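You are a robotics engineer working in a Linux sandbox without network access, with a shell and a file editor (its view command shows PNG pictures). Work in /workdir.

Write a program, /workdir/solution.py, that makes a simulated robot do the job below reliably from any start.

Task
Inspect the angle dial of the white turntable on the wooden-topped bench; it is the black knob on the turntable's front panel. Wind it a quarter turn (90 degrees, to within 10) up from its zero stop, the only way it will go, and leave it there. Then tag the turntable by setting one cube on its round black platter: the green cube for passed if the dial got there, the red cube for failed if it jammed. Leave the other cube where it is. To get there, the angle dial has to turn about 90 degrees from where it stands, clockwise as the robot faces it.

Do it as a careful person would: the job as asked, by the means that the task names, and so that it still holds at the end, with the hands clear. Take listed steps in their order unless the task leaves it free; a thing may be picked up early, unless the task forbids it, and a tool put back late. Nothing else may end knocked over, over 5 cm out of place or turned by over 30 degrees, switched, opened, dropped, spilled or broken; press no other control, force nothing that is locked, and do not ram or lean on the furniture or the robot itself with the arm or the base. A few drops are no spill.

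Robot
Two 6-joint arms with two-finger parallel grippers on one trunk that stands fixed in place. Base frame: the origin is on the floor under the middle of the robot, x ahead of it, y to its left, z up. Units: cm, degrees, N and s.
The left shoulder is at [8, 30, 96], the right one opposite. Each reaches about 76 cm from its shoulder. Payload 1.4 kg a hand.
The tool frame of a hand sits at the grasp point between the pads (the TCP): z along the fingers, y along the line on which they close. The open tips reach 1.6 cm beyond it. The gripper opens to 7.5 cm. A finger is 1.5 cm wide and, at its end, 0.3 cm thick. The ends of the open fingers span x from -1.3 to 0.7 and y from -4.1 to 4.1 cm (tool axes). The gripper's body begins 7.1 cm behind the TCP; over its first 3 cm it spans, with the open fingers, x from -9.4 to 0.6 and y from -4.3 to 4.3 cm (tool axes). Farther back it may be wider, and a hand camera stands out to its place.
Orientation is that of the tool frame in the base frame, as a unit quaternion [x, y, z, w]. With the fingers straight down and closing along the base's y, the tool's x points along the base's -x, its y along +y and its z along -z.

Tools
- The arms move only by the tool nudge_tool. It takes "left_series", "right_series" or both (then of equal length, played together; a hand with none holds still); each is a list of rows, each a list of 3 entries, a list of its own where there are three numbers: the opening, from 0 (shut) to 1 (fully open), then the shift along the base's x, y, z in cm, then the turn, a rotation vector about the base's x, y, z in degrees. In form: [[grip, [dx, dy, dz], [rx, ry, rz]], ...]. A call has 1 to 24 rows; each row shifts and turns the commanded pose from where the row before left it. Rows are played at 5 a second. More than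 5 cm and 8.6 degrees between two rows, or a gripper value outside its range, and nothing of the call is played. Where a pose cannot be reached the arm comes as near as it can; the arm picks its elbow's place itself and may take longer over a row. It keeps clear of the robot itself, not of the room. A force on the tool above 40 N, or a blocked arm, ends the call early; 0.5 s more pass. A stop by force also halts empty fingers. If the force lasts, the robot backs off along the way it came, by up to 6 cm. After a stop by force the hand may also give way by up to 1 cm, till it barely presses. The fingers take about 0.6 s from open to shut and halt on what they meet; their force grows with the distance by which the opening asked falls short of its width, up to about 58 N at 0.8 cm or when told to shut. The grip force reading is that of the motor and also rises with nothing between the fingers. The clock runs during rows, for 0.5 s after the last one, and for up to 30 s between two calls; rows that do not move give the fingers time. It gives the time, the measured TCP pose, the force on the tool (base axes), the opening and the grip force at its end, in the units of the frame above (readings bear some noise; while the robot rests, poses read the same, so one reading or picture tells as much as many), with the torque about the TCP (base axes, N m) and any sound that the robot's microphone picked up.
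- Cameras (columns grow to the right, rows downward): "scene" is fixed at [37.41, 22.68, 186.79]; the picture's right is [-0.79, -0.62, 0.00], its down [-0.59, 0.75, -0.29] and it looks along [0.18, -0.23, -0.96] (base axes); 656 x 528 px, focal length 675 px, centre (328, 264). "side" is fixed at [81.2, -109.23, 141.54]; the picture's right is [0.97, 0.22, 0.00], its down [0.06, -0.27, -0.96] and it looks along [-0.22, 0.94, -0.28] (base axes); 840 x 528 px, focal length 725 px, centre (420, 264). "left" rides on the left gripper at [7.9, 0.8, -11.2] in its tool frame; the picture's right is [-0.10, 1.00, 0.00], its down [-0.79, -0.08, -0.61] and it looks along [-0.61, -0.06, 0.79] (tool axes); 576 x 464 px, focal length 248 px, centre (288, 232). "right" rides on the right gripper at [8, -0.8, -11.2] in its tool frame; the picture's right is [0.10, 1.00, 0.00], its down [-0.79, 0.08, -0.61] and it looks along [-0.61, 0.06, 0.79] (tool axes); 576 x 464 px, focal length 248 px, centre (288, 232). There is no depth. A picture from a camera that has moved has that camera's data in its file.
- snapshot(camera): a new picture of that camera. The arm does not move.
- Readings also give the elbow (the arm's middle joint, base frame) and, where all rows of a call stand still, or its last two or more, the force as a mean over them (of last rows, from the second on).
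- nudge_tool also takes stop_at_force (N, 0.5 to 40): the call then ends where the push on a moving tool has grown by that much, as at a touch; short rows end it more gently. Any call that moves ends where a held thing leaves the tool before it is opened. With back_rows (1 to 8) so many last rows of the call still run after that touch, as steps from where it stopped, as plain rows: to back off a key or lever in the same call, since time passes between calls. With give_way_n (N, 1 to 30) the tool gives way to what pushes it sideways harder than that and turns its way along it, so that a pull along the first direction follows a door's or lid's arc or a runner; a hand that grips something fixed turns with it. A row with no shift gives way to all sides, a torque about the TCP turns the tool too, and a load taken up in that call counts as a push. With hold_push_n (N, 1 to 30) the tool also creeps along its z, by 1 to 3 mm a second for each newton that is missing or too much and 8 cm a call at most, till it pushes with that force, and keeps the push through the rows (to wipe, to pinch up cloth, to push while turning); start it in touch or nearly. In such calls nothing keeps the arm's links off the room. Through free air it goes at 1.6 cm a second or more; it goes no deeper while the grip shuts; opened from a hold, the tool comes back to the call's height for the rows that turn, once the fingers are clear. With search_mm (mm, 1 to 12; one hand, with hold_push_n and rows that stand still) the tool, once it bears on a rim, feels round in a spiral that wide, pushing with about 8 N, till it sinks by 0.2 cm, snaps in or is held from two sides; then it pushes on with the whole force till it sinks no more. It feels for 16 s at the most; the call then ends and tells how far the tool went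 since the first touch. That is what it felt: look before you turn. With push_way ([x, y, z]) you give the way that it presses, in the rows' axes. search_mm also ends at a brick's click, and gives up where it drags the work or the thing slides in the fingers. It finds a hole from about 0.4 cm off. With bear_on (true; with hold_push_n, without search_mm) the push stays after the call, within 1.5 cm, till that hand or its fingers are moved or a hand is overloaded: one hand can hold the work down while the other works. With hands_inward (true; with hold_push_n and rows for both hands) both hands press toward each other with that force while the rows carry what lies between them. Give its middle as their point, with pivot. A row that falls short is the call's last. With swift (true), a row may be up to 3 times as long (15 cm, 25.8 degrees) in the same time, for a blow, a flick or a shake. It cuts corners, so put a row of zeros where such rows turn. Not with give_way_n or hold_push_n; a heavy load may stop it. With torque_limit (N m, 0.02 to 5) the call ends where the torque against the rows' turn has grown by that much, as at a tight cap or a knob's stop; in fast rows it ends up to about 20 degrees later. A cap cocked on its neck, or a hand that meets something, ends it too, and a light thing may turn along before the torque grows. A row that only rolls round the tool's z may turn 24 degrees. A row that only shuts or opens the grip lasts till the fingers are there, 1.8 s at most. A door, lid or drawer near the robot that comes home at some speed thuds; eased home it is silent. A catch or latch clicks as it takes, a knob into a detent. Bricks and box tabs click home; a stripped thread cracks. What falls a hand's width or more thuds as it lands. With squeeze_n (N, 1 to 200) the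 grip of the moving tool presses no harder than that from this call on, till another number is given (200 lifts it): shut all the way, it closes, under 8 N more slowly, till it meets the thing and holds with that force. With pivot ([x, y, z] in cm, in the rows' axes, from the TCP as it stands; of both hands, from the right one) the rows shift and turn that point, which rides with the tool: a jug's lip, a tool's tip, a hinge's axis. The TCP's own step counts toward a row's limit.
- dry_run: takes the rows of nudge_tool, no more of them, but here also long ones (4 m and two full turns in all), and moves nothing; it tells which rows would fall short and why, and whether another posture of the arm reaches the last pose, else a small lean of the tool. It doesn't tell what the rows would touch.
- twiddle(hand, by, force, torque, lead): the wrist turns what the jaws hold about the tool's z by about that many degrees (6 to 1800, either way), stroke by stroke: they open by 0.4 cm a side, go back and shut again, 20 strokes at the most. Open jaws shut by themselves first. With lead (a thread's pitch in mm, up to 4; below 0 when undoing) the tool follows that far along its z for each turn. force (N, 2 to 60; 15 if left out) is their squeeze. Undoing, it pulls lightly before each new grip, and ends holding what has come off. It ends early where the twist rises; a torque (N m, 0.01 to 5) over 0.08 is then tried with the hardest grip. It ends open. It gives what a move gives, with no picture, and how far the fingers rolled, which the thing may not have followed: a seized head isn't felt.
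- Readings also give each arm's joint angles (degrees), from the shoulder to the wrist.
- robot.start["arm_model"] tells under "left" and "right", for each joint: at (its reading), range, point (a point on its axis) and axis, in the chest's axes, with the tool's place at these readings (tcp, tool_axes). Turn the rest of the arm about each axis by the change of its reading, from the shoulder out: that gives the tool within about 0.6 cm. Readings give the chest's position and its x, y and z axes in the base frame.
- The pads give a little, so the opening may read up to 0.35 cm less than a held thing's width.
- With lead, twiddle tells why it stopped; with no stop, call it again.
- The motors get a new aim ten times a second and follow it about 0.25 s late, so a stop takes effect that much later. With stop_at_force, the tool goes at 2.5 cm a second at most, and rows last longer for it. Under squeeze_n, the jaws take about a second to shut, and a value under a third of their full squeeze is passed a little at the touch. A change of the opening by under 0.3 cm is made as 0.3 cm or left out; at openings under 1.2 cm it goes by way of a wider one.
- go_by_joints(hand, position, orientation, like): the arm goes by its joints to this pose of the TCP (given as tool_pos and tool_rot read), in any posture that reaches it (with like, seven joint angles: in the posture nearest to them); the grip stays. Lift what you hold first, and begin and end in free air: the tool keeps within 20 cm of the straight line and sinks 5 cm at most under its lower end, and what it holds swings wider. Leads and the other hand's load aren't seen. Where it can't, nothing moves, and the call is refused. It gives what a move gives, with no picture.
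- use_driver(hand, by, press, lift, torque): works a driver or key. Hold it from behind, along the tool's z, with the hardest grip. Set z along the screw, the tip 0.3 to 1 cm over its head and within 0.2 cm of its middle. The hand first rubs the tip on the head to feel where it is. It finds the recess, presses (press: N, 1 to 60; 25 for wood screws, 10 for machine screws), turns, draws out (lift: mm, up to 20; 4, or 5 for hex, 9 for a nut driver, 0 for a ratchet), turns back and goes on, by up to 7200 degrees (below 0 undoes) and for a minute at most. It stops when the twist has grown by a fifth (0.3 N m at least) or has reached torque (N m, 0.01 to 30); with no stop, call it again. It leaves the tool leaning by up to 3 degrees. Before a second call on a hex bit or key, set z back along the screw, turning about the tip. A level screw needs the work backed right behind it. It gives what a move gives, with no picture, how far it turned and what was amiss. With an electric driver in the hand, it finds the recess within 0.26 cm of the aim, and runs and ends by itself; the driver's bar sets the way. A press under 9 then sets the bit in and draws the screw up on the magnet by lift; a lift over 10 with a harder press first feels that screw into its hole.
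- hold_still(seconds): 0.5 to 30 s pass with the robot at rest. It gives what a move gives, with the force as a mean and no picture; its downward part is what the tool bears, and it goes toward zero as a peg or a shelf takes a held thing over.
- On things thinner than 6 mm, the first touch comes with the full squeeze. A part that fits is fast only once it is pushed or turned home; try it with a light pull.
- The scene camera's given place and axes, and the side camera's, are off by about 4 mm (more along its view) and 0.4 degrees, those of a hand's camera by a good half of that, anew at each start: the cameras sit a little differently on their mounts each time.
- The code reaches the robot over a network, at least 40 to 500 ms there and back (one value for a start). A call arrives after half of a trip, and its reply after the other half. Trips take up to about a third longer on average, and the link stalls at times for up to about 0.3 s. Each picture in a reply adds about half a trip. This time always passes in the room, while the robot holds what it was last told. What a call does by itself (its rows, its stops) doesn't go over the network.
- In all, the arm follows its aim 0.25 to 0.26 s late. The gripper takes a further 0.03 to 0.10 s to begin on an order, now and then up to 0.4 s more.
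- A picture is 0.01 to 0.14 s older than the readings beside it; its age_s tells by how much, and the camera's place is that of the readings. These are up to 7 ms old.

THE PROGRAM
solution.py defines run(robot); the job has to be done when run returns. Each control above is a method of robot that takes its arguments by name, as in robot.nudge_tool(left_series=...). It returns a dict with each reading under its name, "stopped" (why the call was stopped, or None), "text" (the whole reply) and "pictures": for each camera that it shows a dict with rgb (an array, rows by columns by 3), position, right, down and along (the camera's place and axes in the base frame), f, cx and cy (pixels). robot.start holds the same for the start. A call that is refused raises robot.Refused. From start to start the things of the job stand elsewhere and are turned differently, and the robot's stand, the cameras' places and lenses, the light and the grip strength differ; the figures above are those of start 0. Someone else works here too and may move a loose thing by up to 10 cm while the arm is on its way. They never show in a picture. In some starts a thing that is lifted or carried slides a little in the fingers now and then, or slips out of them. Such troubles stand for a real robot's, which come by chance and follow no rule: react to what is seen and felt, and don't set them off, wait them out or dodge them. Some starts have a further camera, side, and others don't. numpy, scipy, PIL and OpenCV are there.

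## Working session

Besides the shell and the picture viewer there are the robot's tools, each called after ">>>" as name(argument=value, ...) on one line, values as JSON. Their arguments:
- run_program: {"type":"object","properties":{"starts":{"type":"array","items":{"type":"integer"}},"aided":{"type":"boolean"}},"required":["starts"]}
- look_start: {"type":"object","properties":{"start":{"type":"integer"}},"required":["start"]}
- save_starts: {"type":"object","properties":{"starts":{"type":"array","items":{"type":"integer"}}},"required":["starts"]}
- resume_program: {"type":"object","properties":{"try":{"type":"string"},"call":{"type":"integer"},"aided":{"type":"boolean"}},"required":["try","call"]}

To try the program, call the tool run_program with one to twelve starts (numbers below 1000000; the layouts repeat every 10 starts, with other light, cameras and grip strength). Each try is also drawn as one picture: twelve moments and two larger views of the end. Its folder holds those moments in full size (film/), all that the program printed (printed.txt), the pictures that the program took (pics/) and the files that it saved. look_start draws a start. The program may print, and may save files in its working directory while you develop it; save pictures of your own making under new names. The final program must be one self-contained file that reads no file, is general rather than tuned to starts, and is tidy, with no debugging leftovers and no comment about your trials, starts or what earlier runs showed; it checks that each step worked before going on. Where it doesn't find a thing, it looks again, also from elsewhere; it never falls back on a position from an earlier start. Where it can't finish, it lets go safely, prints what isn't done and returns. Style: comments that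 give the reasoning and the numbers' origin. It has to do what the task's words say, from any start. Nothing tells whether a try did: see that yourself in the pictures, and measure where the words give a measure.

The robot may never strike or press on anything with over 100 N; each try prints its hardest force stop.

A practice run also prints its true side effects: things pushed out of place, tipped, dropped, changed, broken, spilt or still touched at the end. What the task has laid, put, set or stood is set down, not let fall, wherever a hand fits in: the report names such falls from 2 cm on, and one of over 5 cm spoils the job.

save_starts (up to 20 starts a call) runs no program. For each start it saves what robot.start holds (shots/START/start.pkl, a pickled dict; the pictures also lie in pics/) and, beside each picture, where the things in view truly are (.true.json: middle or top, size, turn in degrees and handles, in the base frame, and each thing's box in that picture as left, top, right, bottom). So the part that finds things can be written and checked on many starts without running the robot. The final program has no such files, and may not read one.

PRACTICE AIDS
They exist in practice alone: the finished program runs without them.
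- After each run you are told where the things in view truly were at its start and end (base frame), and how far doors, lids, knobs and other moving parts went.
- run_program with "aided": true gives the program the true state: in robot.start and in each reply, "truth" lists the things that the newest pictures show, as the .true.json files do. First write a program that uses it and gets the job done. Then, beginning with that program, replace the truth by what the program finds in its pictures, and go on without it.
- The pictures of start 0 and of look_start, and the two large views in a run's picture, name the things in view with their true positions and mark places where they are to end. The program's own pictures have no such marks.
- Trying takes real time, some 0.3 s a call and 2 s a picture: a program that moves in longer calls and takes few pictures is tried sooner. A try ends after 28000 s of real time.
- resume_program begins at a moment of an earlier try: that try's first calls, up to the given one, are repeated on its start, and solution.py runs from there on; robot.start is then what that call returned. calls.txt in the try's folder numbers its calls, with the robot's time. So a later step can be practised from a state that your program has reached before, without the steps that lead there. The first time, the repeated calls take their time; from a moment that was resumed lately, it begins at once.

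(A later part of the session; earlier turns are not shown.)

View /workdir/v/a.png

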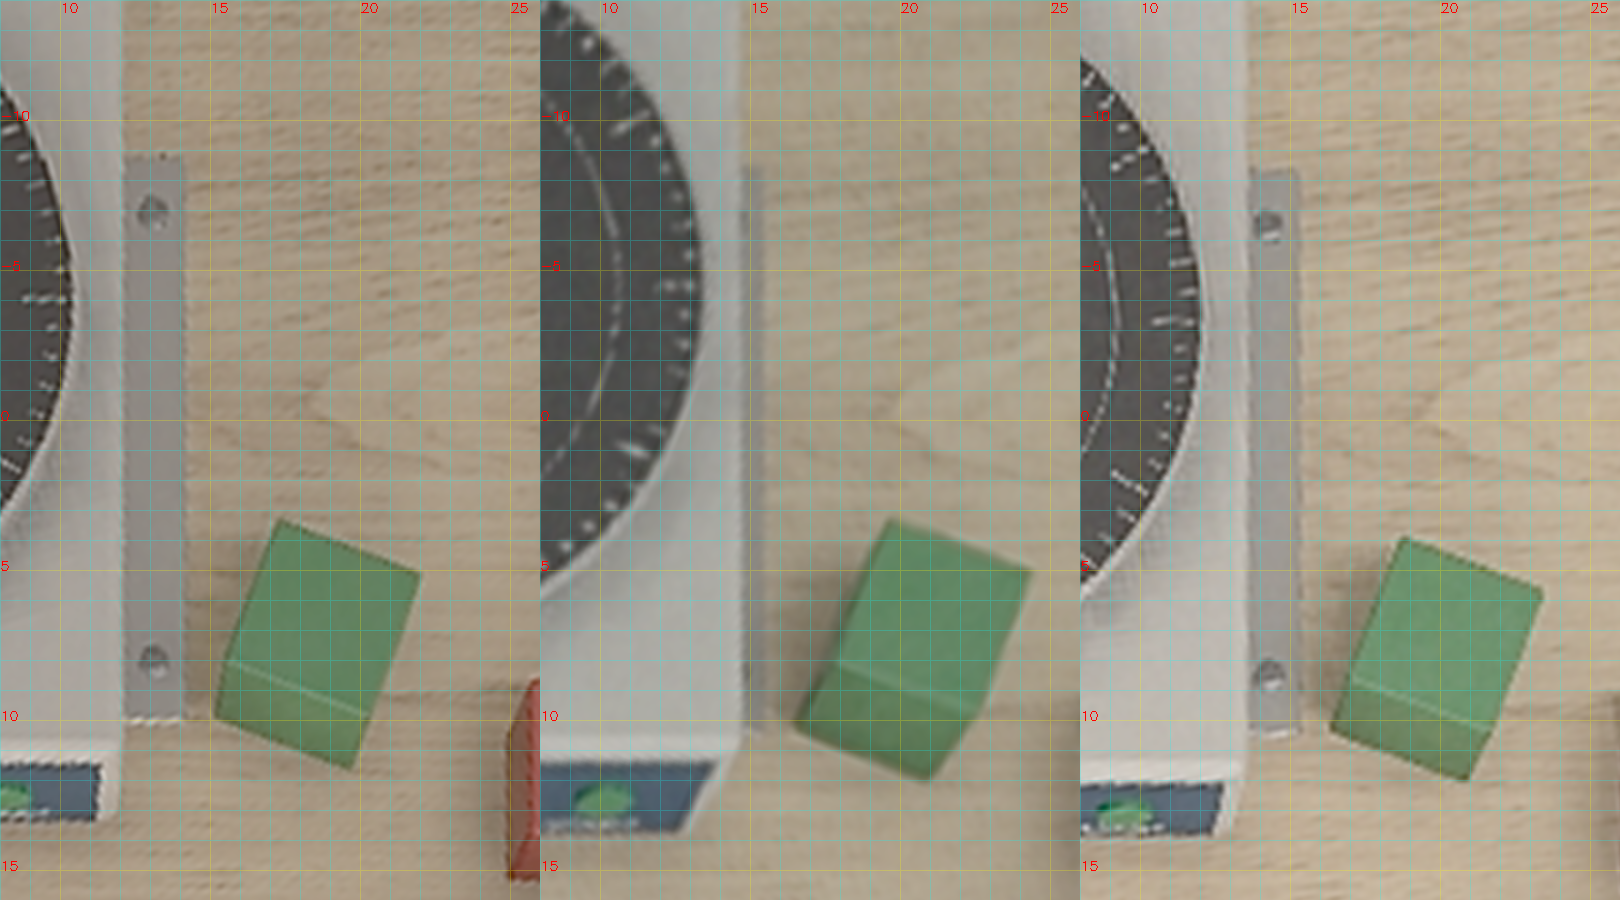

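```bash
cd /workdir && ls -la . dev && wc -l dev/*.py && cat dev/build.sh && cat dev/m0_head.py dev/m1_vision.py
```

```text
.:
total 104
drwxr-xr-x  9 agent agent  4096 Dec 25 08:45 .
drwxr-xr-x 22 root  root   4096 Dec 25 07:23 ..
drwxr-xr-x  2 agent agent  4096 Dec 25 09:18 dev
drwxr-xr-x  2 agent agent  4096 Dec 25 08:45 dev_bak2
drwxr-xr-x  2 agent agent  4096 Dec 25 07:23 pics
drwxr-xr-x 53 agent agent  4096 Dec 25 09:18 runs
drwxr-xr-x 62 agent agent  4096 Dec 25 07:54 shots
-rw-r--r--  1 agent agent 62731 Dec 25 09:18 solution.py
drwxr-xr-x  3 agent agent  4096 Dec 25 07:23 start0
-rw-r--r--  1 agent agent  2491 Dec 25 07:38 util.py
drwxr-xr-x  2 agent agent  4096 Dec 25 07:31 v

dev:
total 168
drwxr-xr-x 2 agent agent  4096 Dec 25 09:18 .
drwxr-xr-x 9 agent agent  4096 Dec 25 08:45 ..
-rw-r--r-- 1 agent agent  2105 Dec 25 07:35 base.py
-rwxr-xr-x 1 agent agent   100 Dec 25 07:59 build.sh
-rw-r--r-- 1 agent agent  1882 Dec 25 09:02 dbg.py
-rw-r--r-- 1 agent agent  1143 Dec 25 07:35 e1.py
-rw-r--r-- 1 agent agent   331 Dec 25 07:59 e2.py
-rw-r--r-- 1 agent agent  1820 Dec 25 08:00 e3.py
-rw-r--r-- 1 agent agent   130 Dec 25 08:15 e4.py
-rw-r--r-- 1 agent agent   100 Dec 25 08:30 e5.py
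-rw-r--r-- 1 agent agent   192 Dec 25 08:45 e6.py
-rw-r--r-- 1 agent agent   459 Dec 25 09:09 e7.py
-rw-r--r-- 1 agent agent   583 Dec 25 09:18 e8.py
-rw-r--r-- 1 agent agent   517 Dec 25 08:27 lib.py
-rw-r--r-- 1 agent agent  3384 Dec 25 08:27 m0_head.py
-rw-r--r-- 1 agent agent 13572 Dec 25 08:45 m1_vision.py
-rw-r--r-- 1 agent agent  6074 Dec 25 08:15 m2_hand.py
-rw-r--r-- 1 agent agent 17683 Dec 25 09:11 m3_arm.py
-rw-r--r-- 1 agent agent  9643 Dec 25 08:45 m4_job.py
-rw-r--r-- 1 agent agent  9910 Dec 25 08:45 m5_cube.py
-rw-r--r-- 1 agent agent  1975 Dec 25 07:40 panel0.py
-rwxr-xr-x 1 agent agent   135 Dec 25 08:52 show.sh
-rw-r--r-- 1 agent agent   870 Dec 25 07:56 t2.py
-rw-r--r-- 1 agent agent   525 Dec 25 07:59 t3.py
-rw-r--r-- 1 agent agent  1086 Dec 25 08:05 t4.py
-rw-r--r-- 1 agent agent   987 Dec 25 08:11 t_hand.py
-rw-r--r-- 1 agent agent  1002 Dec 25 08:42 t_place.py
-rw-r--r-- 1 agent agent   357 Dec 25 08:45 t_plan.py
-rw-r--r-- 1 agent agent  1123 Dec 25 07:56 t_scene.py
-rw-r--r-- 1 agent agent   956 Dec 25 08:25 t_things.py
   38 dev/base.py
   36 dev/dbg.py
   20 dev/e1.py
    7 dev/e2.py
   30 dev/e3.py
    6 dev/e4.py
    6 dev/e5.py
    9 dev/e6.py
   11 dev/e7.py
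   15 dev/e8.py
   11 dev/lib.py
  102 dev/m0_head.py
  266 dev/m1_vision.py
  110 dev/m2_hand.py
  352 dev/m3_arm.py
  225 dev/m4_job.py
  191 dev/m5_cube.py
   37 dev/panel0.py
   16 dev/t2.py
    9 dev/t3.py
   20 dev/t4.py
   18 dev/t_hand.py
   18 dev/t_place.py
    7 dev/t_plan.py
   19 dev/t_scene.py
   18 dev/t_things.py
 1597 total
#!/bin/bash
cd /workdir/dev; cat m0_head.py m1_vision.py m2_hand.py m3_arm.py "$@" > ../solution.py
"""Inspect the turntable's angle dial, then tag the turntable with a cube.

Units are cm, degrees, N and s.
"""
import collections
import itertools

import cv2
import numpy as np
from scipy import ndimage
from scipy.optimize import least_squares
from scipy.spatial.transform import Rotation

# The turntable, measured in rectified pictures. Its frame has the origin on the bench top
# under the platter's axis, x from the front panel to the back, y to the left and z up.
PLATTER_RADIUS, PLATTER_TOP = 10.8, 8.3
HOUSING = ((-13.6, 11.5), (-12.5, 12.5), (0.0, 6.8))
PANEL_X = -13.6
PANEL = ((-11.8, 11.8), (0.9, 6.3))            # the blue field: y and z
DISPLAY = ((-4.82, 2.65), (2.25, 4.62))        # the black window in it
KNOB = np.array([-15.2, 7.8, 3.1])             # middle of the knob's head
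KNOB_RADIUS, KNOB_FACE_X = 1.38, -15.65
BUTTON = np.array([-13.8, -8.7, 3.8])
TURNTABLE = [(x, y, z) for x in (-16.5, 13) for half, z in ((15.5, 0), (13, PLATTER_TOP))
             for y in (-half, half)]           # a hull round all of it, with its mounting plate
EDGE_X = -20.0                                 # it is screwed down this far behind the bench's edge
WORK = ((EDGE_X, 16.0), (-70.0, 22.0))         # behind this part of the bench and left of it, tall things stand
TALLEST = 9.0                                  # within it, no loose thing is higher
CUBE = 5.0

UP = np.array([0.0, 0.0, 1.0])


class Trouble(Exception):
    """A step that did not work out."""


# ---------------------------------------------------------------- geometry

def turn(vector):
    """Rotation matrix of a rotation vector in degrees."""
    return Rotation.from_rotvec(vector, degrees=True).as_matrix()


def turn_between(start, end):
    """Rotation vector, in degrees, that takes one set of axes to another."""
    return Rotation.from_matrix(end @ start.T).as_rotvec(degrees=True)


def heading(vector):
    return float(np.degrees(np.arctan2(vector[1], vector[0])))


def wrap(angle, period=360.0):
    return (angle + period / 2) % period - period / 2


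def length(vector):
    return np.linalg.norm(vector, axis=-1)


def unit(vector):
    return vector / (length(vector)[..., None] + 1e-12)


class Pose:
    """A frame: its origin p and its axes, the columns of R."""

    def __init__(self, p=(0, 0, 0), R=np.eye(3)):
        self.p, self.R = np.array(p, float), np.array(R, float)

    def __matmul__(self, other):
        return Pose(self.p + self.R @ other.p, self.R @ other.R)

    def inverse(self):
        return Pose(-self.R.T @ self.p, self.R.T)

    def out(self, points):
        """Points of this frame, given in the frame that it stands in."""
        return np.asarray(points, float) @ self.R.T + self.p

    def into(self, points):
        return (np.asarray(points, float) - self.p) @ self.R

    def shifted(self, shift):
        return Pose(self.p + shift, self.R)

    def nudged(self, step):
        """Shifted by step[:3] and turned about its own origin by step[3:]."""
        return Pose(self.p + step[:3], turn(step[3:]) @ self.R)

    def step_to(self, other):
        return np.r_[other.p - self.p, turn_between(self.R, other.R)]


def upright(p, yaw):
    return Pose(p, turn(yaw * UP))


def hand_axes(yaw, pitch):
    """Tool axes for level jaws whose fingers point along yaw and dip by pitch."""
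    return turn(yaw * UP) @ turn([0, 90.0 + pitch, 0])


# ---------------------------------------------------------------- pictures

class View:
    """A picture with its camera. The pose's axes are the picture's right, down and along."""

    def __init__(self, picture):
        self.rgb = np.asarray(picture["rgb"], np.float32)
        axes = np.column_stack([picture[k] for k in ("right", "down", "along")])
        self.pose = Pose(picture["position"], Rotation.from_matrix(axes).as_matrix())
        self.f = picture["f"]
        self.centre = np.array([picture["cx"], picture["cy"]]) - 0.5   # as an array index
        self.shape = self.rgb.shape[:2]
        self.grey = self.rgb.mean(axis=2)

    def balance(self, mask):
        """Take out the colour cast, given a part of the picture that shows grey or white."""
        if mask.sum() > 50:
            tint = np.median(cv2.blur(self.rgb, (5, 5))[mask], axis=0) + 1.0
            self.rgb = self.rgb * (tint.mean() / tint)
        return self

    def project(self, points, pose=None):
        local = (pose or self.pose).into(points)
        return self.centre + self.f * local[..., :2] / np.maximum(local[..., 2:], 0.5)

    def ray(self, pixel):
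        return self.pose.R @ unit(np.r_[(np.asarray(pixel) - self.centre) / self.f, 1.0])

    def at_height(self, pixel, z):
        ray = self.ray(pixel)
        return self.pose.p + ray * (z - self.pose.p[2]) / ray[2]

    def holds(self, pixels, border=1.0):
        return np.all((pixels >= border) & (pixels <= np.array(self.shape[::-1]) - 1 - border), axis=-1)

    def outline(self, points, pose=None):
        """Mask of the convex body with these corners."""
        pixels = np.clip(self.project(points, pose), -4000, 4000)
        mask = np.zeros(self.shape, np.uint8)
        cv2.fillConvexPoly(mask, cv2.convexHull(np.int32(np.round(pixels * 16))), 1, shift=4)
        return mask > 0

    def colour(self, name):
        """An image that is above 0 on this paint, and linear in the channels so that edges stay put.

        The cubes have about 1.7 (green) and 3 (red) times as much of their own colour as of any
        other, the panel 1.6 times as much blue as red. The wood, the reddest thing besides, has
        up to 1.4. The factors lie in between, and the 3 keeps the grain of black things out.
        """
        red, green, blue = cv2.GaussianBlur(self.rgb, (0, 0), 0.7).transpose(2, 0, 1)
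        return {"red": red - 1.7 * green, "green": green - 1.15 * np.maximum(red, blue),
                "blue": blue - 1.25 * red}[name] - 3.0


def sample(image, pixels, order=1):
    return ndimage.map_coordinates(image, [pixels[..., 1], pixels[..., 0]], order=order, mode="nearest")


def find_edges(view, image, pose, points, tangents, outward, reach, least):
    """Seek, across each model edge, the steepest rise of the image in the outward direction.

    Gives the pixels found, the edges' normals in the picture, and which rise by at least `least`.
    """
    pixels = view.project(points, pose)
    normals = unit(view.project(points + 0.01 * tangents, pose) - pixels)[:, ::-1] * [1, -1]
    normals *= np.sign(np.sum((view.project(points + 0.01 * outward, pose) - pixels) * normals, axis=1))[:, None]
    offsets = np.arange(-reach - 1.0, reach + 1.01, 0.25)
    probes = pixels[:, None] + offsets[None, :, None] * normals[:, None]
    sideways = normals[:, None, ::-1] * [1, -1]
    profile = sum(sample(image, probes + k * sideways) for k in (-1, 0, 1)) / 3
    rise = ndimage.gaussian_filter1d(profile[:, 8:] - profile[:, :-8], 2.0, axis=1)   # over 2 pixels
    best = rise.argmax(axis=1)
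    found = pixels + offsets[4:-4][best][:, None] * normals
    good = (rise.max(axis=1) > least) & (best > 0) & (best < rise.shape[1] - 1) & view.holds(found, 2)
    return found, normals, good


def fit_edges(view, pose_of, guess, spread, edges_of, reaches):
    """Move the camera until the model's edges lie on the picture's.

    pose_of(x) is the camera in the model's frame, and x stays near the guess within `spread`.
    edges_of(pose) lists (image, least rise, points, tangents, outward directions).
    Gives x and, for each entry of that list, the share of its points that lie on an edge.
    """
    x = guess = np.array(guess, float)
    for reach in reaches:
        pose = pose_of(x)
        groups = edges_of(pose)
        hits = [find_edges(view, image, pose, *edge, reach, least) for image, least, *edge in groups]
        found, normals, good = (np.concatenate(part) for part in zip(*hits))
        points = np.concatenate([group[2] for group in groups])
        if good.sum() < 12:
            return x, np.zeros(len(groups))

        def misses(x):
            return np.sum((view.project(points, pose_of(x)) - found) * normals, axis=1)

        # Cauchy weights let hidden or mistaken edge points drop out.
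        for scale in np.array([1.0, 0.6, 0.35, 0.25]) * reach:
            weight = good / np.sqrt(1 + (misses(x) / scale) ** 2)
            x = least_squares(lambda x: np.r_[weight * misses(x), (x - guess) / spread], x, max_nfev=4).x
    on_edge = np.split(good & (abs(misses(x)) < 1.2), np.cumsum([len(group[2]) for group in groups])[:-1])
    return x, np.array([part.mean() if len(part) else 0.0 for part in on_edge])


def circle(centre, radius, first, second, count):
    """Points, tangents and outward directions of a circle in the plane of two axes."""
    angles = np.linspace(0, 2 * np.pi, count, endpoint=False)[:, None]
    outward = np.cos(angles) * first + np.sin(angles) * second
    return centre + radius * outward, np.cos(angles) * second - np.sin(angles) * first, outward


def plan_grid(frame, xs, ys, z):
    x, y = np.meshgrid(xs, ys, indexing="ij")
    return frame.out(np.stack([x, y, np.full_like(x, z)], axis=-1))


# ---------------------------------------------------------------- the turntable from afar

def find_turntable(view, work_height):
    """The turntable's frame from a picture taken from above, or None."""
    # On any level plane the platter shows as a dark circle with a light surround. Its size there
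    # tells its height: radii of 9 to 13 cm cover about 17 cm above and below the plane.
    cell = 0.5
    xs, ys = np.arange(-40.0, 120.0, cell), np.arange(-110.0, 110.0, cell)
    grid = plan_grid(Pose(), xs, ys, work_height)
    pixels = view.project(grid)
    shade = np.log(cv2.GaussianBlur(view.grey, (0, 0), 0.8) + 6.0)     # the 6 calms the grain in black
    plan = np.where(view.holds(pixels), sample(shade, pixels), np.nan)
    ring = circle(0, 1, np.array([1, 0]), np.array([0, 1]), 36)[2]
    best = (0.0, None, None)
    for radius in np.arange(9.0, 13.1, 0.5):
        score = 0
        for way in ring:
            outside, inside = (np.roll(plan, -np.rint(way * r / cell).astype(int), (0, 1))
                               for r in (radius + 0.5, radius - 0.7))
            score = score + np.nan_to_num(np.clip(outside - inside, -0.8, 0.8)) / len(ring)
        peak = np.unravel_index(score.argmax(), score.shape)
        if score[peak] > best[0]:
            best = (score[peak], grid[peak], radius)
    score, middle, radius = best
    if score < 0.35:
        return None
    middle = view.pose.p + (middle - view.pose.p) * PLATTER_RADIUS / radius
    rim = circle(np.zeros(3), PLATTER_RADIUS, *np.eye(3)[:2], 120)
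    # Capping the brightness keeps the edge of the platter's shadow from passing for its rim.
    black = np.median(view.grey[view.outline(middle + 0.9 * rim[0])])
    capped = np.minimum(cv2.medianBlur(view.grey, 3), 2.0 * black)
    middle, share = fit_edges(view, lambda x: view.pose.shifted(-x), middle, 10.0,
                              lambda pose: [(capped, 0.2 * black, *rim)], (7, 4, 3, 2))
    if share[0] < 0.45:
        return None

    # The housing's edges run two ways, at right angles: the commonest edge direction around the
    # platter gives the yaw but for quarter turns, and the dark knob tells the front.
    steps = np.arange(-19.0, 19.0, 0.15)
    around = plan_grid(Pose(middle - PLATTER_TOP * UP), steps, steps, HOUSING[2][1])
    pixels = view.project(around)
    dx, dy = (ndimage.gaussian_filter(sample(shade, pixels), 1.5, order=o) for o in ((1, 0), (0, 1)))
    clear = view.holds(pixels, 6) & (length(around[..., :2] - middle[:2]) > PLATTER_RADIUS + 1.8)
    votes = np.histogram(np.degrees(np.arctan2(dy, dx))[clear] % 90, 360, (0, 90),
                         weights=np.minimum(np.hypot(dx, dy), 0.08)[clear] ** 2)[0]
    yaw = (ndimage.gaussian_filter1d(votes, 6, mode="wrap").argmax() + 0.5) / 4
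    head = circle(KNOB, 0.7, *np.eye(3)[1:], 8)[0]
    frames = [upright(middle - PLATTER_TOP * UP, yaw + k * 90) for k in range(4)]
    frames = [frame for frame in frames if frame.R[:, 0] @ middle > 0]     # the robot is at its front
    return min(frames, key=lambda frame: sample(shade, view.project(frame.out(head))).mean())


# ---------------------------------------------------------------- cubes

CORNERS = np.array(list(itertools.product((-0.5, 0.5), repeat=3)))


def cube_edges(image, camera):
    """The outline of a cube for a camera in the cube's frame, in the form that fit_edges takes."""
    half = CUBE / 2
    faces = [sign * axis for axis in np.eye(3) for sign in (1, -1)]
    points, tangents, outward = [], [], []
    for seen, hidden in itertools.product(faces, faces):
        if seen @ hidden == 0 and camera.p @ seen > half >= camera.p @ hidden:
            tangent, middle = np.cross(seen, hidden), (seen + hidden) * (half - 0.07)   # rounded edges
            count = 1 + int(16 * length(np.cross(tangent, unit(camera.p - middle))))
            along = ((np.arange(count)[:, None] + 0.5) / count - 0.5) * 0.84 * CUBE
            points.append(middle + along * tangent)
            tangents.append(np.tile(tangent, (len(along), 1)))
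            outward.append(np.tile(seen + hidden, (len(along), 1)))
    return [(image, 4.0, *map(np.concatenate, (points, tangents, outward)))]


def patches(mask, least):
    count, labels, stats, centres = cv2.connectedComponentsWithStats(mask.astype(np.uint8))
    return [(labels == k, centres[k]) for k in range(1, count) if stats[k, cv2.CC_STAT_AREA] >= least]


def share_of(part, whole):
    return (part & whole).sum() / max(whole.sum(), 1)


def support_height(table, point):
    """Height of what a cube with its middle over this point stands on."""
    x, y, _ = table.into(point)
    if np.hypot(x, y) < PLATTER_RADIUS:
        return table.p[2] + PLATTER_TOP
    if HOUSING[0][0] < x < HOUSING[0][1] and HOUSING[1][0] < y < HOUSING[1][1]:
        return table.p[2] + HOUSING[2][1]
    return table.p[2]


def fit_cube(view, paint, patch, guess, spread, reaches):
    """The cube's pose near the guess that best explains this patch, and how well (0: not at all)."""
    x, share = fit_edges(view, lambda x: guess.nudged(x).inverse() @ view.pose, np.zeros(6), np.array(spread),
                         lambda pose: cube_edges(-paint, pose), reaches)
    cube = guess.nudged(x)
    outline = view.outline(cube.out(CORNERS * CUBE))
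    # Shaded or hidden faces may miss the colour, but hardly any of it may lie outside the outline.
    return share[0] * (share_of(outline, patch) > 0.92 and share_of(patch, outline) > 0.5), cube


def find_cube(view, table, colour):
    """From above: the cube of this colour, standing on the bench or the turntable, or None."""
    paint = view.colour(colour)
    best = (0.6, None)
    for patch, pixel in patches(paint > 0, 60):
        for level in table.p[2] + np.array([0.0, HOUSING[2][1], PLATTER_TOP]):
            middle = view.at_height(pixel, level + CUBE / 2)
            size = patch.sum() * (length(middle - view.pose.p) / view.f / CUBE) ** 2
            if abs(support_height(table, middle) - level) > 0.1 or not 0.4 < size < 3.0 or not in_reach(table, middle):
                continue
            for yaw in (0, 30, 60):
                # The height is left a little free, so that the outline's size does not bend the yaw.
                share, cube = fit_cube(view, paint, patch, upright(middle, yaw), (3, 3, 1, 0.1, 0.1, 30), (7, 4, 3, 2))
                if share > best[0] and abs(cube.p[2] - middle[2]) < 5:
                    best = (share, upright(view.at_height(view.project(cube.p), middle[2]), heading(cube.R[:, 0])))
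    return best[1]


def in_reach(table, point):
    """Whether this point is over the part of the bench where the job's things can be."""
    x, y, _ = table.into(point)
    return EDGE_X - 1 < x < WORK[0][1] and WORK[1][0] < y < WORK[1][1]


def sight_cube(view, colour, guess, within, yaws=(0,)):
    """From a hand: the cube of this colour within so many cm of the guess, or None.

    Its known size tells how far away it is, so this needs no trust in the hand's height.
    """
    paint = view.colour(colour)
    best = (0.6, None)
    for patch, pixel in patches(paint > 0, 300):
        starts = [guess]
        for yaw in yaws:
            cube = Pose(view.pose.p + 20 * view.ray(pixel), turn(yaw * UP) @ guess.R)
            for _ in range(2):
                scale = np.sqrt(view.outline(cube.out(CORNERS * CUBE)).sum() / patch.sum())
                cube = Pose(view.pose.p + scale * (cube.p - view.pose.p), cube.R)
            starts.append(cube)
        for start in starts:
            if length(start.p - guess.p) < within + 3:
                share, cube = fit_cube(view, paint, patch, start, (2, 2, 2, 1.5, 1.5, 4), (14, 8, 4, 3, 2))
                if share > best[0] and length(cube.p - guess.p) < within:
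                    best = (share, cube)
    return best[1]
```

```bash
cd /workdir && cat dev/m2_hand.py dev/m3_arm.py
```

```text
# ---------------------------------------------------------------- what a hand's camera sees

# In the tool's frame: a patch of the grey gripper body, and a finger's outline (two outer edges
# and the inner one, with y counted from the pad), measured in the hand camera's picture.
BODY = np.array([(0.6, y, z) for y in (-2, 2) for z in (-7.3, -9.5)])
FINGER = np.array([[(0.65, 0.22, 1.3), (0.65, 0.7, -1.4)], [(0.65, 0.7, -1.4), (0.65, 2.27, -5.0)],
                   [(-0.55, 0.0, 1.55), (-4.4, 0.0, -3.9)]])


def locate_by_fingers(view, mount, width):
    """The camera's true place on the hand, and the share of the fingers' outline that bears it out."""
    shares = np.linspace(0.08, 0.92, 12)[:, None]
    edges = [((a + shares * (b - a) + [0, width / 2, 0]) * [1, side, 1], np.tile((b - a) * [1, side, 1], (12, 1)),
              np.tile([0.0, way * side, 0.0], (12, 1)))
             for side in (-1, 1) for (a, b), way in zip(FINGER, (1, 1, -1))]
    group = (np.log(view.grey + 6.0), 0.1, *map(np.concatenate, zip(*edges)))
    x, share = fit_edges(view, mount.nudged, np.zeros(6), np.repeat([0.4, 0.3], 3), lambda pose: [group],
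                         (12, 7, 4, 2))
    return mount.nudged(x), share[0]


def rectangle(x, spans, step):
    """Points, tangents and outward directions along the sides of a rectangle on the panel."""
    sides = []
    for across, along in ((1, 2), (2, 1)):
        low, high = spans[along - 1]
        for edge, sign in zip(spans[across - 1], (-1, 1)):
            for value in np.arange(low + 0.35, high - 0.3, step):
                point = np.array([x, 0.0, 0.0])
                point[[across, along]] = edge, value
                sides.append((point, np.eye(3)[along], sign * np.eye(3)[across]))
    return [np.array(part) for part in zip(*sides)]


def locate_by_panel(view, camera):
    """The camera's true pose in the turntable's frame, given a guess at it; None if unsure."""
    corners = np.array([(PANEL_X, y, z) for y in PANEL[0] for z in PANEL[1]])
    expected = view.outline(corners, camera)
    if expected.sum() < 1500:
        return None
    blue = cv2.morphologyEx(np.uint8(view.colour("blue") > 0), cv2.MORPH_OPEN, np.ones((3, 3), np.uint8))
    border, window = rectangle(PANEL_X, PANEL, 0.4), rectangle(PANEL_X, DISPLAY, 0.4)
    spread = np.array([2.0, 2.0, 2.0, 5.0, 5.0, 5.0])

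    # The hand may be 6 degrees and 2 cm from where it is read, which is up to 60 pixels. So a
    # second guess comes from sliding the expected field over the blue in the picture.
    slide = 60
    left, top, width, height = cv2.boundingRect(np.uint8(expected))
    padded = np.pad(np.float32(blue), slide)[top:top + height + 2 * slide, left:left + width + 2 * slide]
    match = cv2.matchTemplate(padded, np.float32(expected[top:top + height, left:left + width]), cv2.TM_CCORR)
    shift = np.array(cv2.minMaxLoc(match)[3]) - slide
    middle = view.project(corners.mean(axis=0), camera)
    seen, due = (camera.R @ view.pose.R.T @ view.ray(pixel) for pixel in (middle + shift, middle))
    guesses = [np.zeros(6), np.r_[np.zeros(3), np.degrees(np.cross(seen, due))]]

    # A third one from the blue pieces there, joined and filled so that no lettering confuses it.
    near = view.outline(corners, camera.nudged(guesses[1]))
    pieces = [piece for piece, _ in patches(blue, 100) if share_of(near, piece) > 0.5]
    if pieces:
        field = np.zeros(view.shape, np.float32)
        cv2.fillConvexPoly(field, cv2.convexHull(cv2.findNonZero(np.uint8(np.any(pieces, axis=0)))), 1.0)
        guesses.append(fit_edges(view, camera.nudged, guesses[1], spread,
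                                 lambda pose: [(-field, 0.3, *border)], (24, 12, 6))[0])

    # The field ends at the white housing, the black window and the knob at the blue.
    red, blueness = view.rgb[..., 0], view.rgb[..., 2] - view.rgb[..., 0]

    def edges(pose):
        return [(red, 6.0, *border), (blueness, 5.0, *window), (blueness, 4.0, *knob_outline(pose))]

    fits = [fit_edges(view, camera.nudged, guess, spread, edges, reaches)
            for guess in guesses for reaches in ((4, 2.5, 2), (9, 5, 3, 2))]
    x, share = max(fits, key=lambda fit: fit[1].sum())
    return camera.nudged(x) if share.min() > 0.3 and share.sum() > 1.55 else None


def knob_outline(camera):
    """The outline of the knob's head: a ring of 1.0 cm radius with a round rim about it."""
    rim = 0.38
    points, tangents, outward = circle(KNOB, KNOB_RADIUS - rim, *np.eye(3)[1:], 30)
    normals = unit(np.cross(tangents, points - camera.p))
    normals *= np.sign(np.sum(normals * outward, axis=1))[:, None]
    return points + rim * normals, tangents, normals


def read_pointer(view, camera):
    """The knob's white mark in degrees clockwise from the top, or None if it is not plain to see."""
    cell = 0.03
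    right, up = np.meshgrid(*[np.arange(-1.35, 1.35, cell)] * 2)
    points = np.stack([np.full_like(up, KNOB_FACE_X), KNOB[1] - right, KNOB[2] + up], axis=-1)
    face = sample(view.grey, view.project(points, camera), order=3)
    inside = np.hypot(right, up) < 1.25
    black, white = np.median(face[inside]), np.percentile(face[inside], 98.5)
    if white < 1.45 * black + 5:
        return None
    marks = [mark for mark, _ in patches(inside & (face > (black + white) / 2), 0.1 / cell ** 2)]
    for mark in sorted(marks, key=lambda mark: -face[mark].mean()):
        spots = np.column_stack([up[mark], right[mark]])
        weights = face[mark] - (black + white) / 2
        middle = np.average(spots, axis=0, weights=weights)
        spreads, axes = np.linalg.eigh(np.cov(spots.T, aweights=weights))
        # The mark runs from 0.3 to 1.2 cm out and is 0.2 cm wide. Where it lies and how it lies
        # are two readings of its angle; a glint on the rim lies across the radius and fails this.
        where, how = heading(middle), heading(axes[:, 1])
        gap = wrap(how - where, 180.0)
        if 0.5 < length(middle) < 1.0 and spreads[1] > 4 * spreads[0] and abs(gap) < 14:
            return where + 0.6 * gap
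    return None


# ---------------------------------------------------------------- room and clearance

class Block:
    """An upright box, with its plan rounded out by a radius (so also a cylinder)."""

    def __init__(self, frame, xs, ys, zs, radius=0.0):
        spans = np.array([xs, ys, zs], float)
        self.frame = Pose(frame.out(spans.mean(axis=1)), frame.R)
        self.half, self.radius = (spans[:, 1] - spans[:, 0]) / 2, radius

    def corners(self):
        return self.frame.out(2 * CORNERS * (self.half + [self.radius, self.radius, 0]))

    def distance(self, points):
        over = abs(self.frame.into(points)) - self.half
        x, y, z = over[..., 0], over[..., 1], over[..., 2]
        plan = np.hypot(np.maximum(x, 0), np.maximum(y, 0)) + np.minimum(np.maximum(x, y), 0) - self.radius
        return np.hypot(np.maximum(plan, 0), np.maximum(z, 0)) + np.minimum(np.maximum(plan, z), 0)


def cube_block(cube):
    return Block(cube, *[(-CUBE / 2, CUBE / 2)] * 3)


def stand_blocks(chest):
    """The plate that the arms stand on, and the pole behind them."""
    return [Block(Pose(chest), (-7, 16), (-42, 42), (-14, -7)), Block(Pose(chest), (-4, -4), (0, 0), (-7, 120), 3.0)]


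def fixed_blocks(table):
    """The bench, the turntable with its knob and button, and all that lies outside the work."""
    return [Block(table, (EDGE_X, 80), (-200, 200), (-100, 0)),
            Block(table, *HOUSING),
            Block(table, (0, 0), (0, 0), (0, PLATTER_TOP), PLATTER_RADIUS + 0.2),
            Block(table, (KNOB_FACE_X, PANEL_X), *[(c - KNOB_RADIUS, c + KNOB_RADIUS) for c in KNOB[1:]]),
            Block(table, (-14.2, PANEL_X), *[(c - 1.0, c + 1.0) for c in BUTTON[1:]]),
            Block(table, (-12, 80), (WORK[1][1], 200), (0, 80)),
            Block(table, (WORK[0][1], 80), (-200, 200), (0, 80))]


def find_things(view, table, known):
    """Blocks round whatever stands on the bench's wood, outside the mask of what is known."""
    cell = 0.5
    xs, ys = np.arange(EDGE_X + 1.5, WORK[0][1], cell), np.arange(*WORK[1], cell)
    foot = view.project(plan_grid(table, xs, ys, 0.0))
    seen = view.holds(foot) & ~sample(known, foot, 0)
    if seen.sum() < 500:
        return []
    # Shade changes the wood's brightness, but hardly its tint. Grey is 0.23 off that tint.
    logs = np.log(cv2.GaussianBlur(view.rgb, (0, 0), 1.0) + 6.0)
    logs -= [np.median(sample(logs[..., k], foot)[seen]) for k in range(3)]
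    odd = (length(logs[..., ::2] - logs[..., 1:2]) > 0.14) | (logs.mean(axis=2) < -1.0)
    odd = ndimage.binary_opening(odd & ~known, np.ones((7, 7)))              # cords and slivers drop out

    # A thing can only be so high over a spot if it covers that whole upright line in the picture.
    blocks, standing = [], seen & sample(odd, foot, 0)
    for low, high in ((2.0, 5.0), (5.0, TALLEST)):
        for z in np.linspace(0, low, 6):
            pixels = view.project(plan_grid(table, xs, ys, z))
            standing &= sample(odd | known, pixels, 0) | ~view.holds(pixels)
        for patch, _ in patches(standing, 8):
            rows, columns = np.nonzero(patch)
            middle, size, yaw = cv2.minAreaRect(np.float32(np.column_stack([xs[rows], ys[columns]])))
            spans = [(-side / 2 - cell, side / 2 + cell) for side in size]
            blocks.append(Block(table @ upright((*middle, 0), yaw), *spans, (0, high)))
    return blocks


def hand_balls(width, camera_y):
    """Balls (x, y, z, radius in the tool's frame) that cover a hand opened to this width.

    The sizes are from the gripper's description and from side views of it.
    """
    balls = []
    # Each finger is a wedge: z, how far it reaches toward -x there, and how thick it is.
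    for z, back, thick in ((1.6, -0.9, 0.3), (0.6, -1.7, 0.5), (-0.5, -2.6, 0.75), (-1.6, -3.6, 1.05),
                           (-2.9, -4.8, 1.45), (-4.3, -6.4, 1.9), (-5.7, -9.6, 2.3)):
        for x, side in itertools.product((0.65, back / 2, back), (-1, 1)):
            balls.append((x, side * (width / 2 + thick), z, 0.0))
    for x, y in itertools.product((0.6, -4.5, -9.6), (-4.8, -2.4, 0, 2.4, 4.8)):
        balls += [(x, y, -6.5, 0.0), (x, y, -9.0, 0.0)]
    balls += [(-4.45, 0, z, 3.0) for z in (-11, -14, -17)]
    balls += [(x, camera_y, -12.3, 0.7) for x in (0, 2, 4, 6)] + [(8.4, camera_y, -12.1, 1.6)]
    return np.array(balls)


def stack(poses):
    return np.array([pose.p for pose in poses]), np.array([pose.R for pose in poses])


def line(start, end, step=1.5, twist=4.0):
    """Poses along the straight way, without the first."""
    whole = start.step_to(end)
    count = int(np.ceil(max(length(whole[:3]) / step, length(whole[3:]) / twist, 1e-6)))
    return [start.nudged(whole * (k + 1) / count) for k in range(count)]


class Chain:
    """The kinematics of one arm, for many poses at once.

    Its joints are: the swing about the upright axis, three bends in that plane, the wrist's
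    swing out of it, and the roll.
    """

    def __init__(self, model, chest):
        points, axes = np.array(model["point"]), np.array(model["axis"])
        self.foot = chest + [*points[0, :2], points[1, 2]]
        self.out = length(points[1, :2] - points[0, :2])
        upper, fore = points[3] - points[1], points[4] - points[3]
        wrist = points[5] + axes[5] * ((points[6] - points[5]) @ axes[5])
        self.links = np.array([length(upper), length(fore), length(wrist - points[4])])
        self.tool = np.array(model["tool_axes"]) @ (model["tcp"] - wrist)
        self.straight = model["at"][3] - np.degrees(np.arccos(unit(upper) @ unit(fore)))
        ranges = np.array(model["range"])[[0, 1, 3, 4, 5, 6]]
        ranges[0] = np.sort(ranges[0] * axes[0, 2])
        ranges[2, 0] = self.straight
        ranges[4] -= 90.0                     # it reads 90 with the hand in the arm's plane
        self.ranges = ranges

    def joints(self, p, R):
        wrist = p - R @ self.tool - self.foot
        swing = np.arctan2(wrist[:, 1], wrist[:, 0])
        rest = Rotation.from_rotvec(-swing[:, None] * UP).as_matrix() @ R
        last = np.arctan2(rest[:, 0, 2], rest[:, 2, 2])
        out = np.hypot(wrist[:, 0], wrist[:, 1]) - self.out - self.links[2] * np.sin(last)
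        up = wrist[:, 2] - self.links[2] * np.cos(last)
        a, b = self.links[:2]
        cosine = (out ** 2 + up ** 2 - a * a - b * b) / (2 * a * b)
        bend = np.arccos(np.clip(cosine, -1, 1))
        shoulder = np.arctan2(out, up) - np.arctan2(b * np.sin(bend), a + b * np.cos(bend))
        bend -= np.maximum(cosine - 1, 0)     # out of reach shows as an elbow beyond straight
        q = np.degrees(np.column_stack([swing, shoulder, bend, last - shoulder - bend,
                                        -np.arcsin(np.clip(rest[:, 1, 2], -1, 1)),
                                        np.arctan2(rest[:, 1, 0], rest[:, 1, 1])]))
        return wrap(q + [0, 0, self.straight, -self.straight, 0, 0])

    def slack(self, q):
        """Degrees left to the nearest end of a joint's range, or to a straight elbow."""
        return np.minimum(q - self.ranges[:, 0], self.ranges[:, 1] - q).min(axis=-1)

    def place(self, q):
        """The tool's place and axes, and the shoulder, elbow, wrist bend and wrist swing."""
        swing = np.radians(q[:, 0])
        ahead = np.column_stack([np.cos(swing), np.sin(swing), 0 * swing])
        leans = np.cumsum(q[:, 1:4], axis=1) - [0, self.straight, 0]
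        knots = [self.foot + self.out * ahead]
        for link, lean in zip(self.links, np.radians(leans.T)[..., None]):
            knots.append(knots[-1] + link * (np.sin(lean) * ahead + np.cos(lean) * UP))
        R = (Rotation.from_euler("ZYX", np.column_stack([q[:, 0], leans[:, 2], q[:, 4]]), degrees=True)
             * Rotation.from_rotvec(q[:, 5:] * UP, degrees=True)).as_matrix()
        return knots[-1] + R @ self.tool, R, knots

    def balls(self, q, hand):
        """Middles (pose, ball, 3) and radii of balls that cover the hand and the arm."""
        p, R, (shoulder, elbow, bend, wrist) = self.place(q)
        motor = wrist + 6.0 * unit(np.cross(wrist - bend, np.cross(UP, shoulder - self.foot)))
        links = [elbow + share * (end - elbow) for end in (shoulder, bend) for share in (0.33, 0.67)]
        links += [elbow, bend, wrist, motor]
        middles = np.concatenate([p[:, None] + hand[:, :3] @ R.transpose(0, 2, 1), np.stack(links, axis=1)], axis=1)
        return middles, np.r_[hand[:, 3], 4.5, 4.5, 4.5, 4.5, 6.0, 4.5, 4.5, 3.8]

    def clearance(self, q, hand, blocks):
        middles, radii = self.balls(q, hand)
        return np.min([(block.distance(middles) - radii).min(axis=1) for block in blocks], axis=0)


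# ---------------------------------------------------------------- moving an arm

JAW_GAP = 7.5
ROOM = 4.0      # clearance on free ways: the hand may be 2 cm and 6 degrees from where it is read
LAG = 3.5       # a free arm rests within 1.5 cm of its aim; at 3 to 7 N a cm, more is still short of a force stop


class Arm:
    """One arm. Its poses are true ones: the reading plus what the hand's camera found it to be off."""

    def __init__(self, robot, side):
        self.robot, self.side = robot, side
        self.chain = Chain(robot.start["arm_model"][side], np.array(robot.start["chest position"]))
        self.take(robot.start)
        self.aim = self.read
        self.error = np.zeros(6)
        self.grip = 1.0
        self.held = None        # a cube's pose in the tool's frame
        self.given_mount = self.mount = self.read.inverse() @ View(robot.start["pictures"][side]).pose
        self.mount_share = 0.75

    def take(self, reply):
        self.reply = reply
        self.read = Pose(self.reading("tool_pos"), Rotation.from_quat(self.reading("tool_rot")).as_matrix())

    def reading(self, name):
        return np.array(self.reply[f"{self.side}_{name}"])

    @property
    def pose(self):
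        return self.read.nudged(self.error)

    @property
    def width(self):
        return float(self.reading("gripper_width"))

    @property
    def q(self):
        return self.chain.joints(*stack([self.pose]))[0]

    def holding(self):
        if self.grip > 0 or self.width < CUBE - 1.0:
            self.held = None
        return self.held is not None

    def hand(self, width=None):
        return hand_balls(self.grip * JAW_GAP if width is None else width, self.mount.p[1])

    def blocks(self):
        """This arm as an obstacle for the other one."""
        middles, radii = self.chain.balls(self.q[None], self.hand()[::5])
        return [Block(Pose(p), (0, 0), (0, 0), (-r - 1, r + 1), r + 1) for p, r in zip(middles[0], radii)]

    def hides(self, view):
        """Mask of what this arm may hide in a picture."""
        mask = np.zeros(view.shape, np.uint8)
        middles, radii = self.chain.balls(self.q[None], self.hand(JAW_GAP))
        for middle, radius in zip(middles[0], radii + 3.0):
            pixel = np.clip(view.project(middle), -4000, 4000)
            cv2.circle(mask, tuple(map(int, pixel)), int(view.f * radius / length(middle - view.pose.p)), 1, -1)
        return mask > 0

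    def look(self):
        """A picture from this hand, posed where its camera is believed to be."""
        view = View(self.robot.snapshot(camera=self.side)["pictures"][self.side])
        view.balance(view.outline(BODY, self.mount))
        if self.grip > 0.5:
            mount, share = locate_by_fingers(view, self.given_mount, self.width)
            if share > self.mount_share:
                self.mount, self.mount_share = mount, share
        view.pose = self.pose @ self.mount
        return view

    def found_at(self, camera):
        """Take this as the camera's true pose, unless that is more off than a hand can be."""
        error = self.read.step_to(camera @ self.mount.inverse())
        credible = length(error[:3]) < 5.5 and length(error[3:]) < 12
        if credible:
            self.error = error
        return credible

    def play(self, aims, **options):
        """Send the aims as rows. Gives why the arm stopped early, or None."""
        aims = [aim for a, b in zip([self.aim] + aims, aims) for aim in line(a, b, 4.5, 8.0)]
        for first in range(0, len(aims), 24):
            part = aims[first:first + 24]
            steps = [a.step_to(b) for a, b in zip([self.aim] + part, part)]
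            rows = [[self.grip, step[:3].tolist(), step[3:].tolist()] for step in steps]
            self.take(self.robot.nudge_tool(**{f"{self.side}_series": rows}, **options))
            if self.reply["stopped"]:
                self.aim = self.read
                return self.reply["stopped"]
            self.aim = part[-1]
            if length(self.aim.p - self.read.p) > LAG:
                return "it is held back"
        return None

    def follow(self, poses, keep_lead=True, **options):
        """Go through true poses.

        The soft joints rest some millimetres short of their aim. On a short way that lead stays
        as it is; over a long one it means nothing any more and is faded out.
        """
        lead = self.read.step_to(self.aim)
        lead /= max(1.0, length(lead[:3]) / 1.5, length(lead[3:]) / 6.0)      # more would be pressing on something
        shares = np.ones(len(poses)) if keep_lead else np.linspace(1, 0, len(poses) + 1)[1:]
        return self.play([pose.nudged(-self.error).nudged(share * lead) for pose, share in zip(poses, shares)],
                         **options)

    def move(self, goal, step=1.5, twist=4.0, **options):
        return self.follow(line(self.pose, goal, step, twist), **options)

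    def settle(self, goal, within=0.15):
        """Go to the goal and add what the arm falls short to its aim, a few times at most."""
        for _ in range(3):
            short = self.pose.step_to(goal)
            print('      settle', short, 'lead', self.read.step_to(self.aim), self.reading('ft_force'))
            if length(short[:3]) < within and length(short[3:]) < 1.5:
                break
            stopped = self.move(goal, 0.8, 3.0)
            if stopped:
                return stopped
        print('      settled', self.pose.step_to(goal), 'lead', self.read.step_to(self.aim), self.reading('ft_force'))
        return "it falls short" if length(goal.p - self.pose.p) > within + 0.5 else None

    def jaws(self, width, rows=1, **options):
        self.grip = float(np.clip(width / JAW_GAP, 0, 1))
        self.play([self.aim] * rows, **options)
        return self.width

    def strain(self, poses, width, blocks, held=None):
        """A cost for going through these poses: 0 with room to spare, infinite where it can't be done."""
        q = self.chain.joints(*stack(poses))
        slack = self.chain.slack(q).min()
        if slack < 8:
            return np.inf
        hand = self.hand(width)
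        hand[:, 3] += 0.05 * np.minimum(length(hand[:, :3]), 15)     # the hand's lean is unsure by 3 degrees
        if held:
            hand = np.vstack([hand, np.pad(held.out(CORNERS * CUBE), ((0, 0), (0, 1)))])
        room = self.chain.clearance(q, hand, blocks).min()
        return 0.5 * max(28 - slack, 0) + 30 * max(1.2 - room, 0) if room > -0.2 else np.inf

    def route(self, goal, blocks, hand):
        """Joint angles along a clear way to the goal's: straight, or by the best of many detours."""
        start = self.q
        chance = np.random.default_rng(0)
        shares = np.linspace(0, 1, 16)[:, None]
        ends = self.chain.clearance(np.array([start, goal]), hand, blocks)
        best = (-np.inf, None)
        for spread in [0] + [8] * 40 + [16] * 60 + [30] * 100:
            via = start + chance.uniform(0.1, 0.9) * (goal - start) + spread * chance.normal(size=6)
            q = np.vstack([start + shares * (via - start), via + shares[1:] * (goal - via)])
            if spread and self.chain.slack(via) < 10:
                continue
            # Near its ends a way can be no clearer than they are.
            gone = np.r_[0, np.cumsum(length(np.diff(q, axis=0)))]
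            due = np.minimum(ROOM, np.minimum(ends[0] + 0.03 * gone, ends[1] + 0.03 * (gone[-1] - gone)))
            lack = np.max(due - self.chain.clearance(q, hand, blocks))
            worth = -gone[-1] - 200 * max(lack - 0.1, 0)
            if worth > best[0] and lack < ROOM / 2:
                best = (worth, q)
            if lack < 0.1 and spread == 0:
                break
        return best[1]

    def travel(self, goal, blocks, pace=1.0, hand=None):
        """Go a long way through free air, to a pose or to joint angles."""
        if isinstance(goal, Pose):
            goal = self.chain.joints(*stack([goal]))[0]
        q = self.route(goal, blocks, self.hand() if hand is None else hand)
        if q is None:
            raise Trouble(f"no clear way for the {self.side} arm")
        # Rows of 3 cm and 6 degrees at most, shorter at both ends so that the arm does not jerk.
        p, R, _ = self.chain.place(q)
        twists = np.degrees(Rotation.from_matrix(R[1:] @ R[:-1].transpose(0, 2, 1)).magnitude())
        gone = np.r_[0, np.cumsum(np.maximum(length(np.diff(p, axis=0)) / 3.0, twists / 6.0) + 1e-6)] / pace
        rows = np.minimum(1.0, np.minimum(*np.array([[1], [-1]]) * np.arange(int(gone[-1]) + 3)
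                                          + [[1], [int(gone[-1]) + 3]]) / 3)
        marks = np.cumsum(rows) / rows.sum() * gone[-1]
        p, R, _ = self.chain.place(np.column_stack([np.interp(marks, gone, joint) for joint in q.T]))
        stopped = self.follow([Pose(*pose) for pose in zip(p, R)], keep_lead=False)
        if stopped:
            raise Trouble(f"the {self.side} arm was stopped on its way: {stopped}")
```

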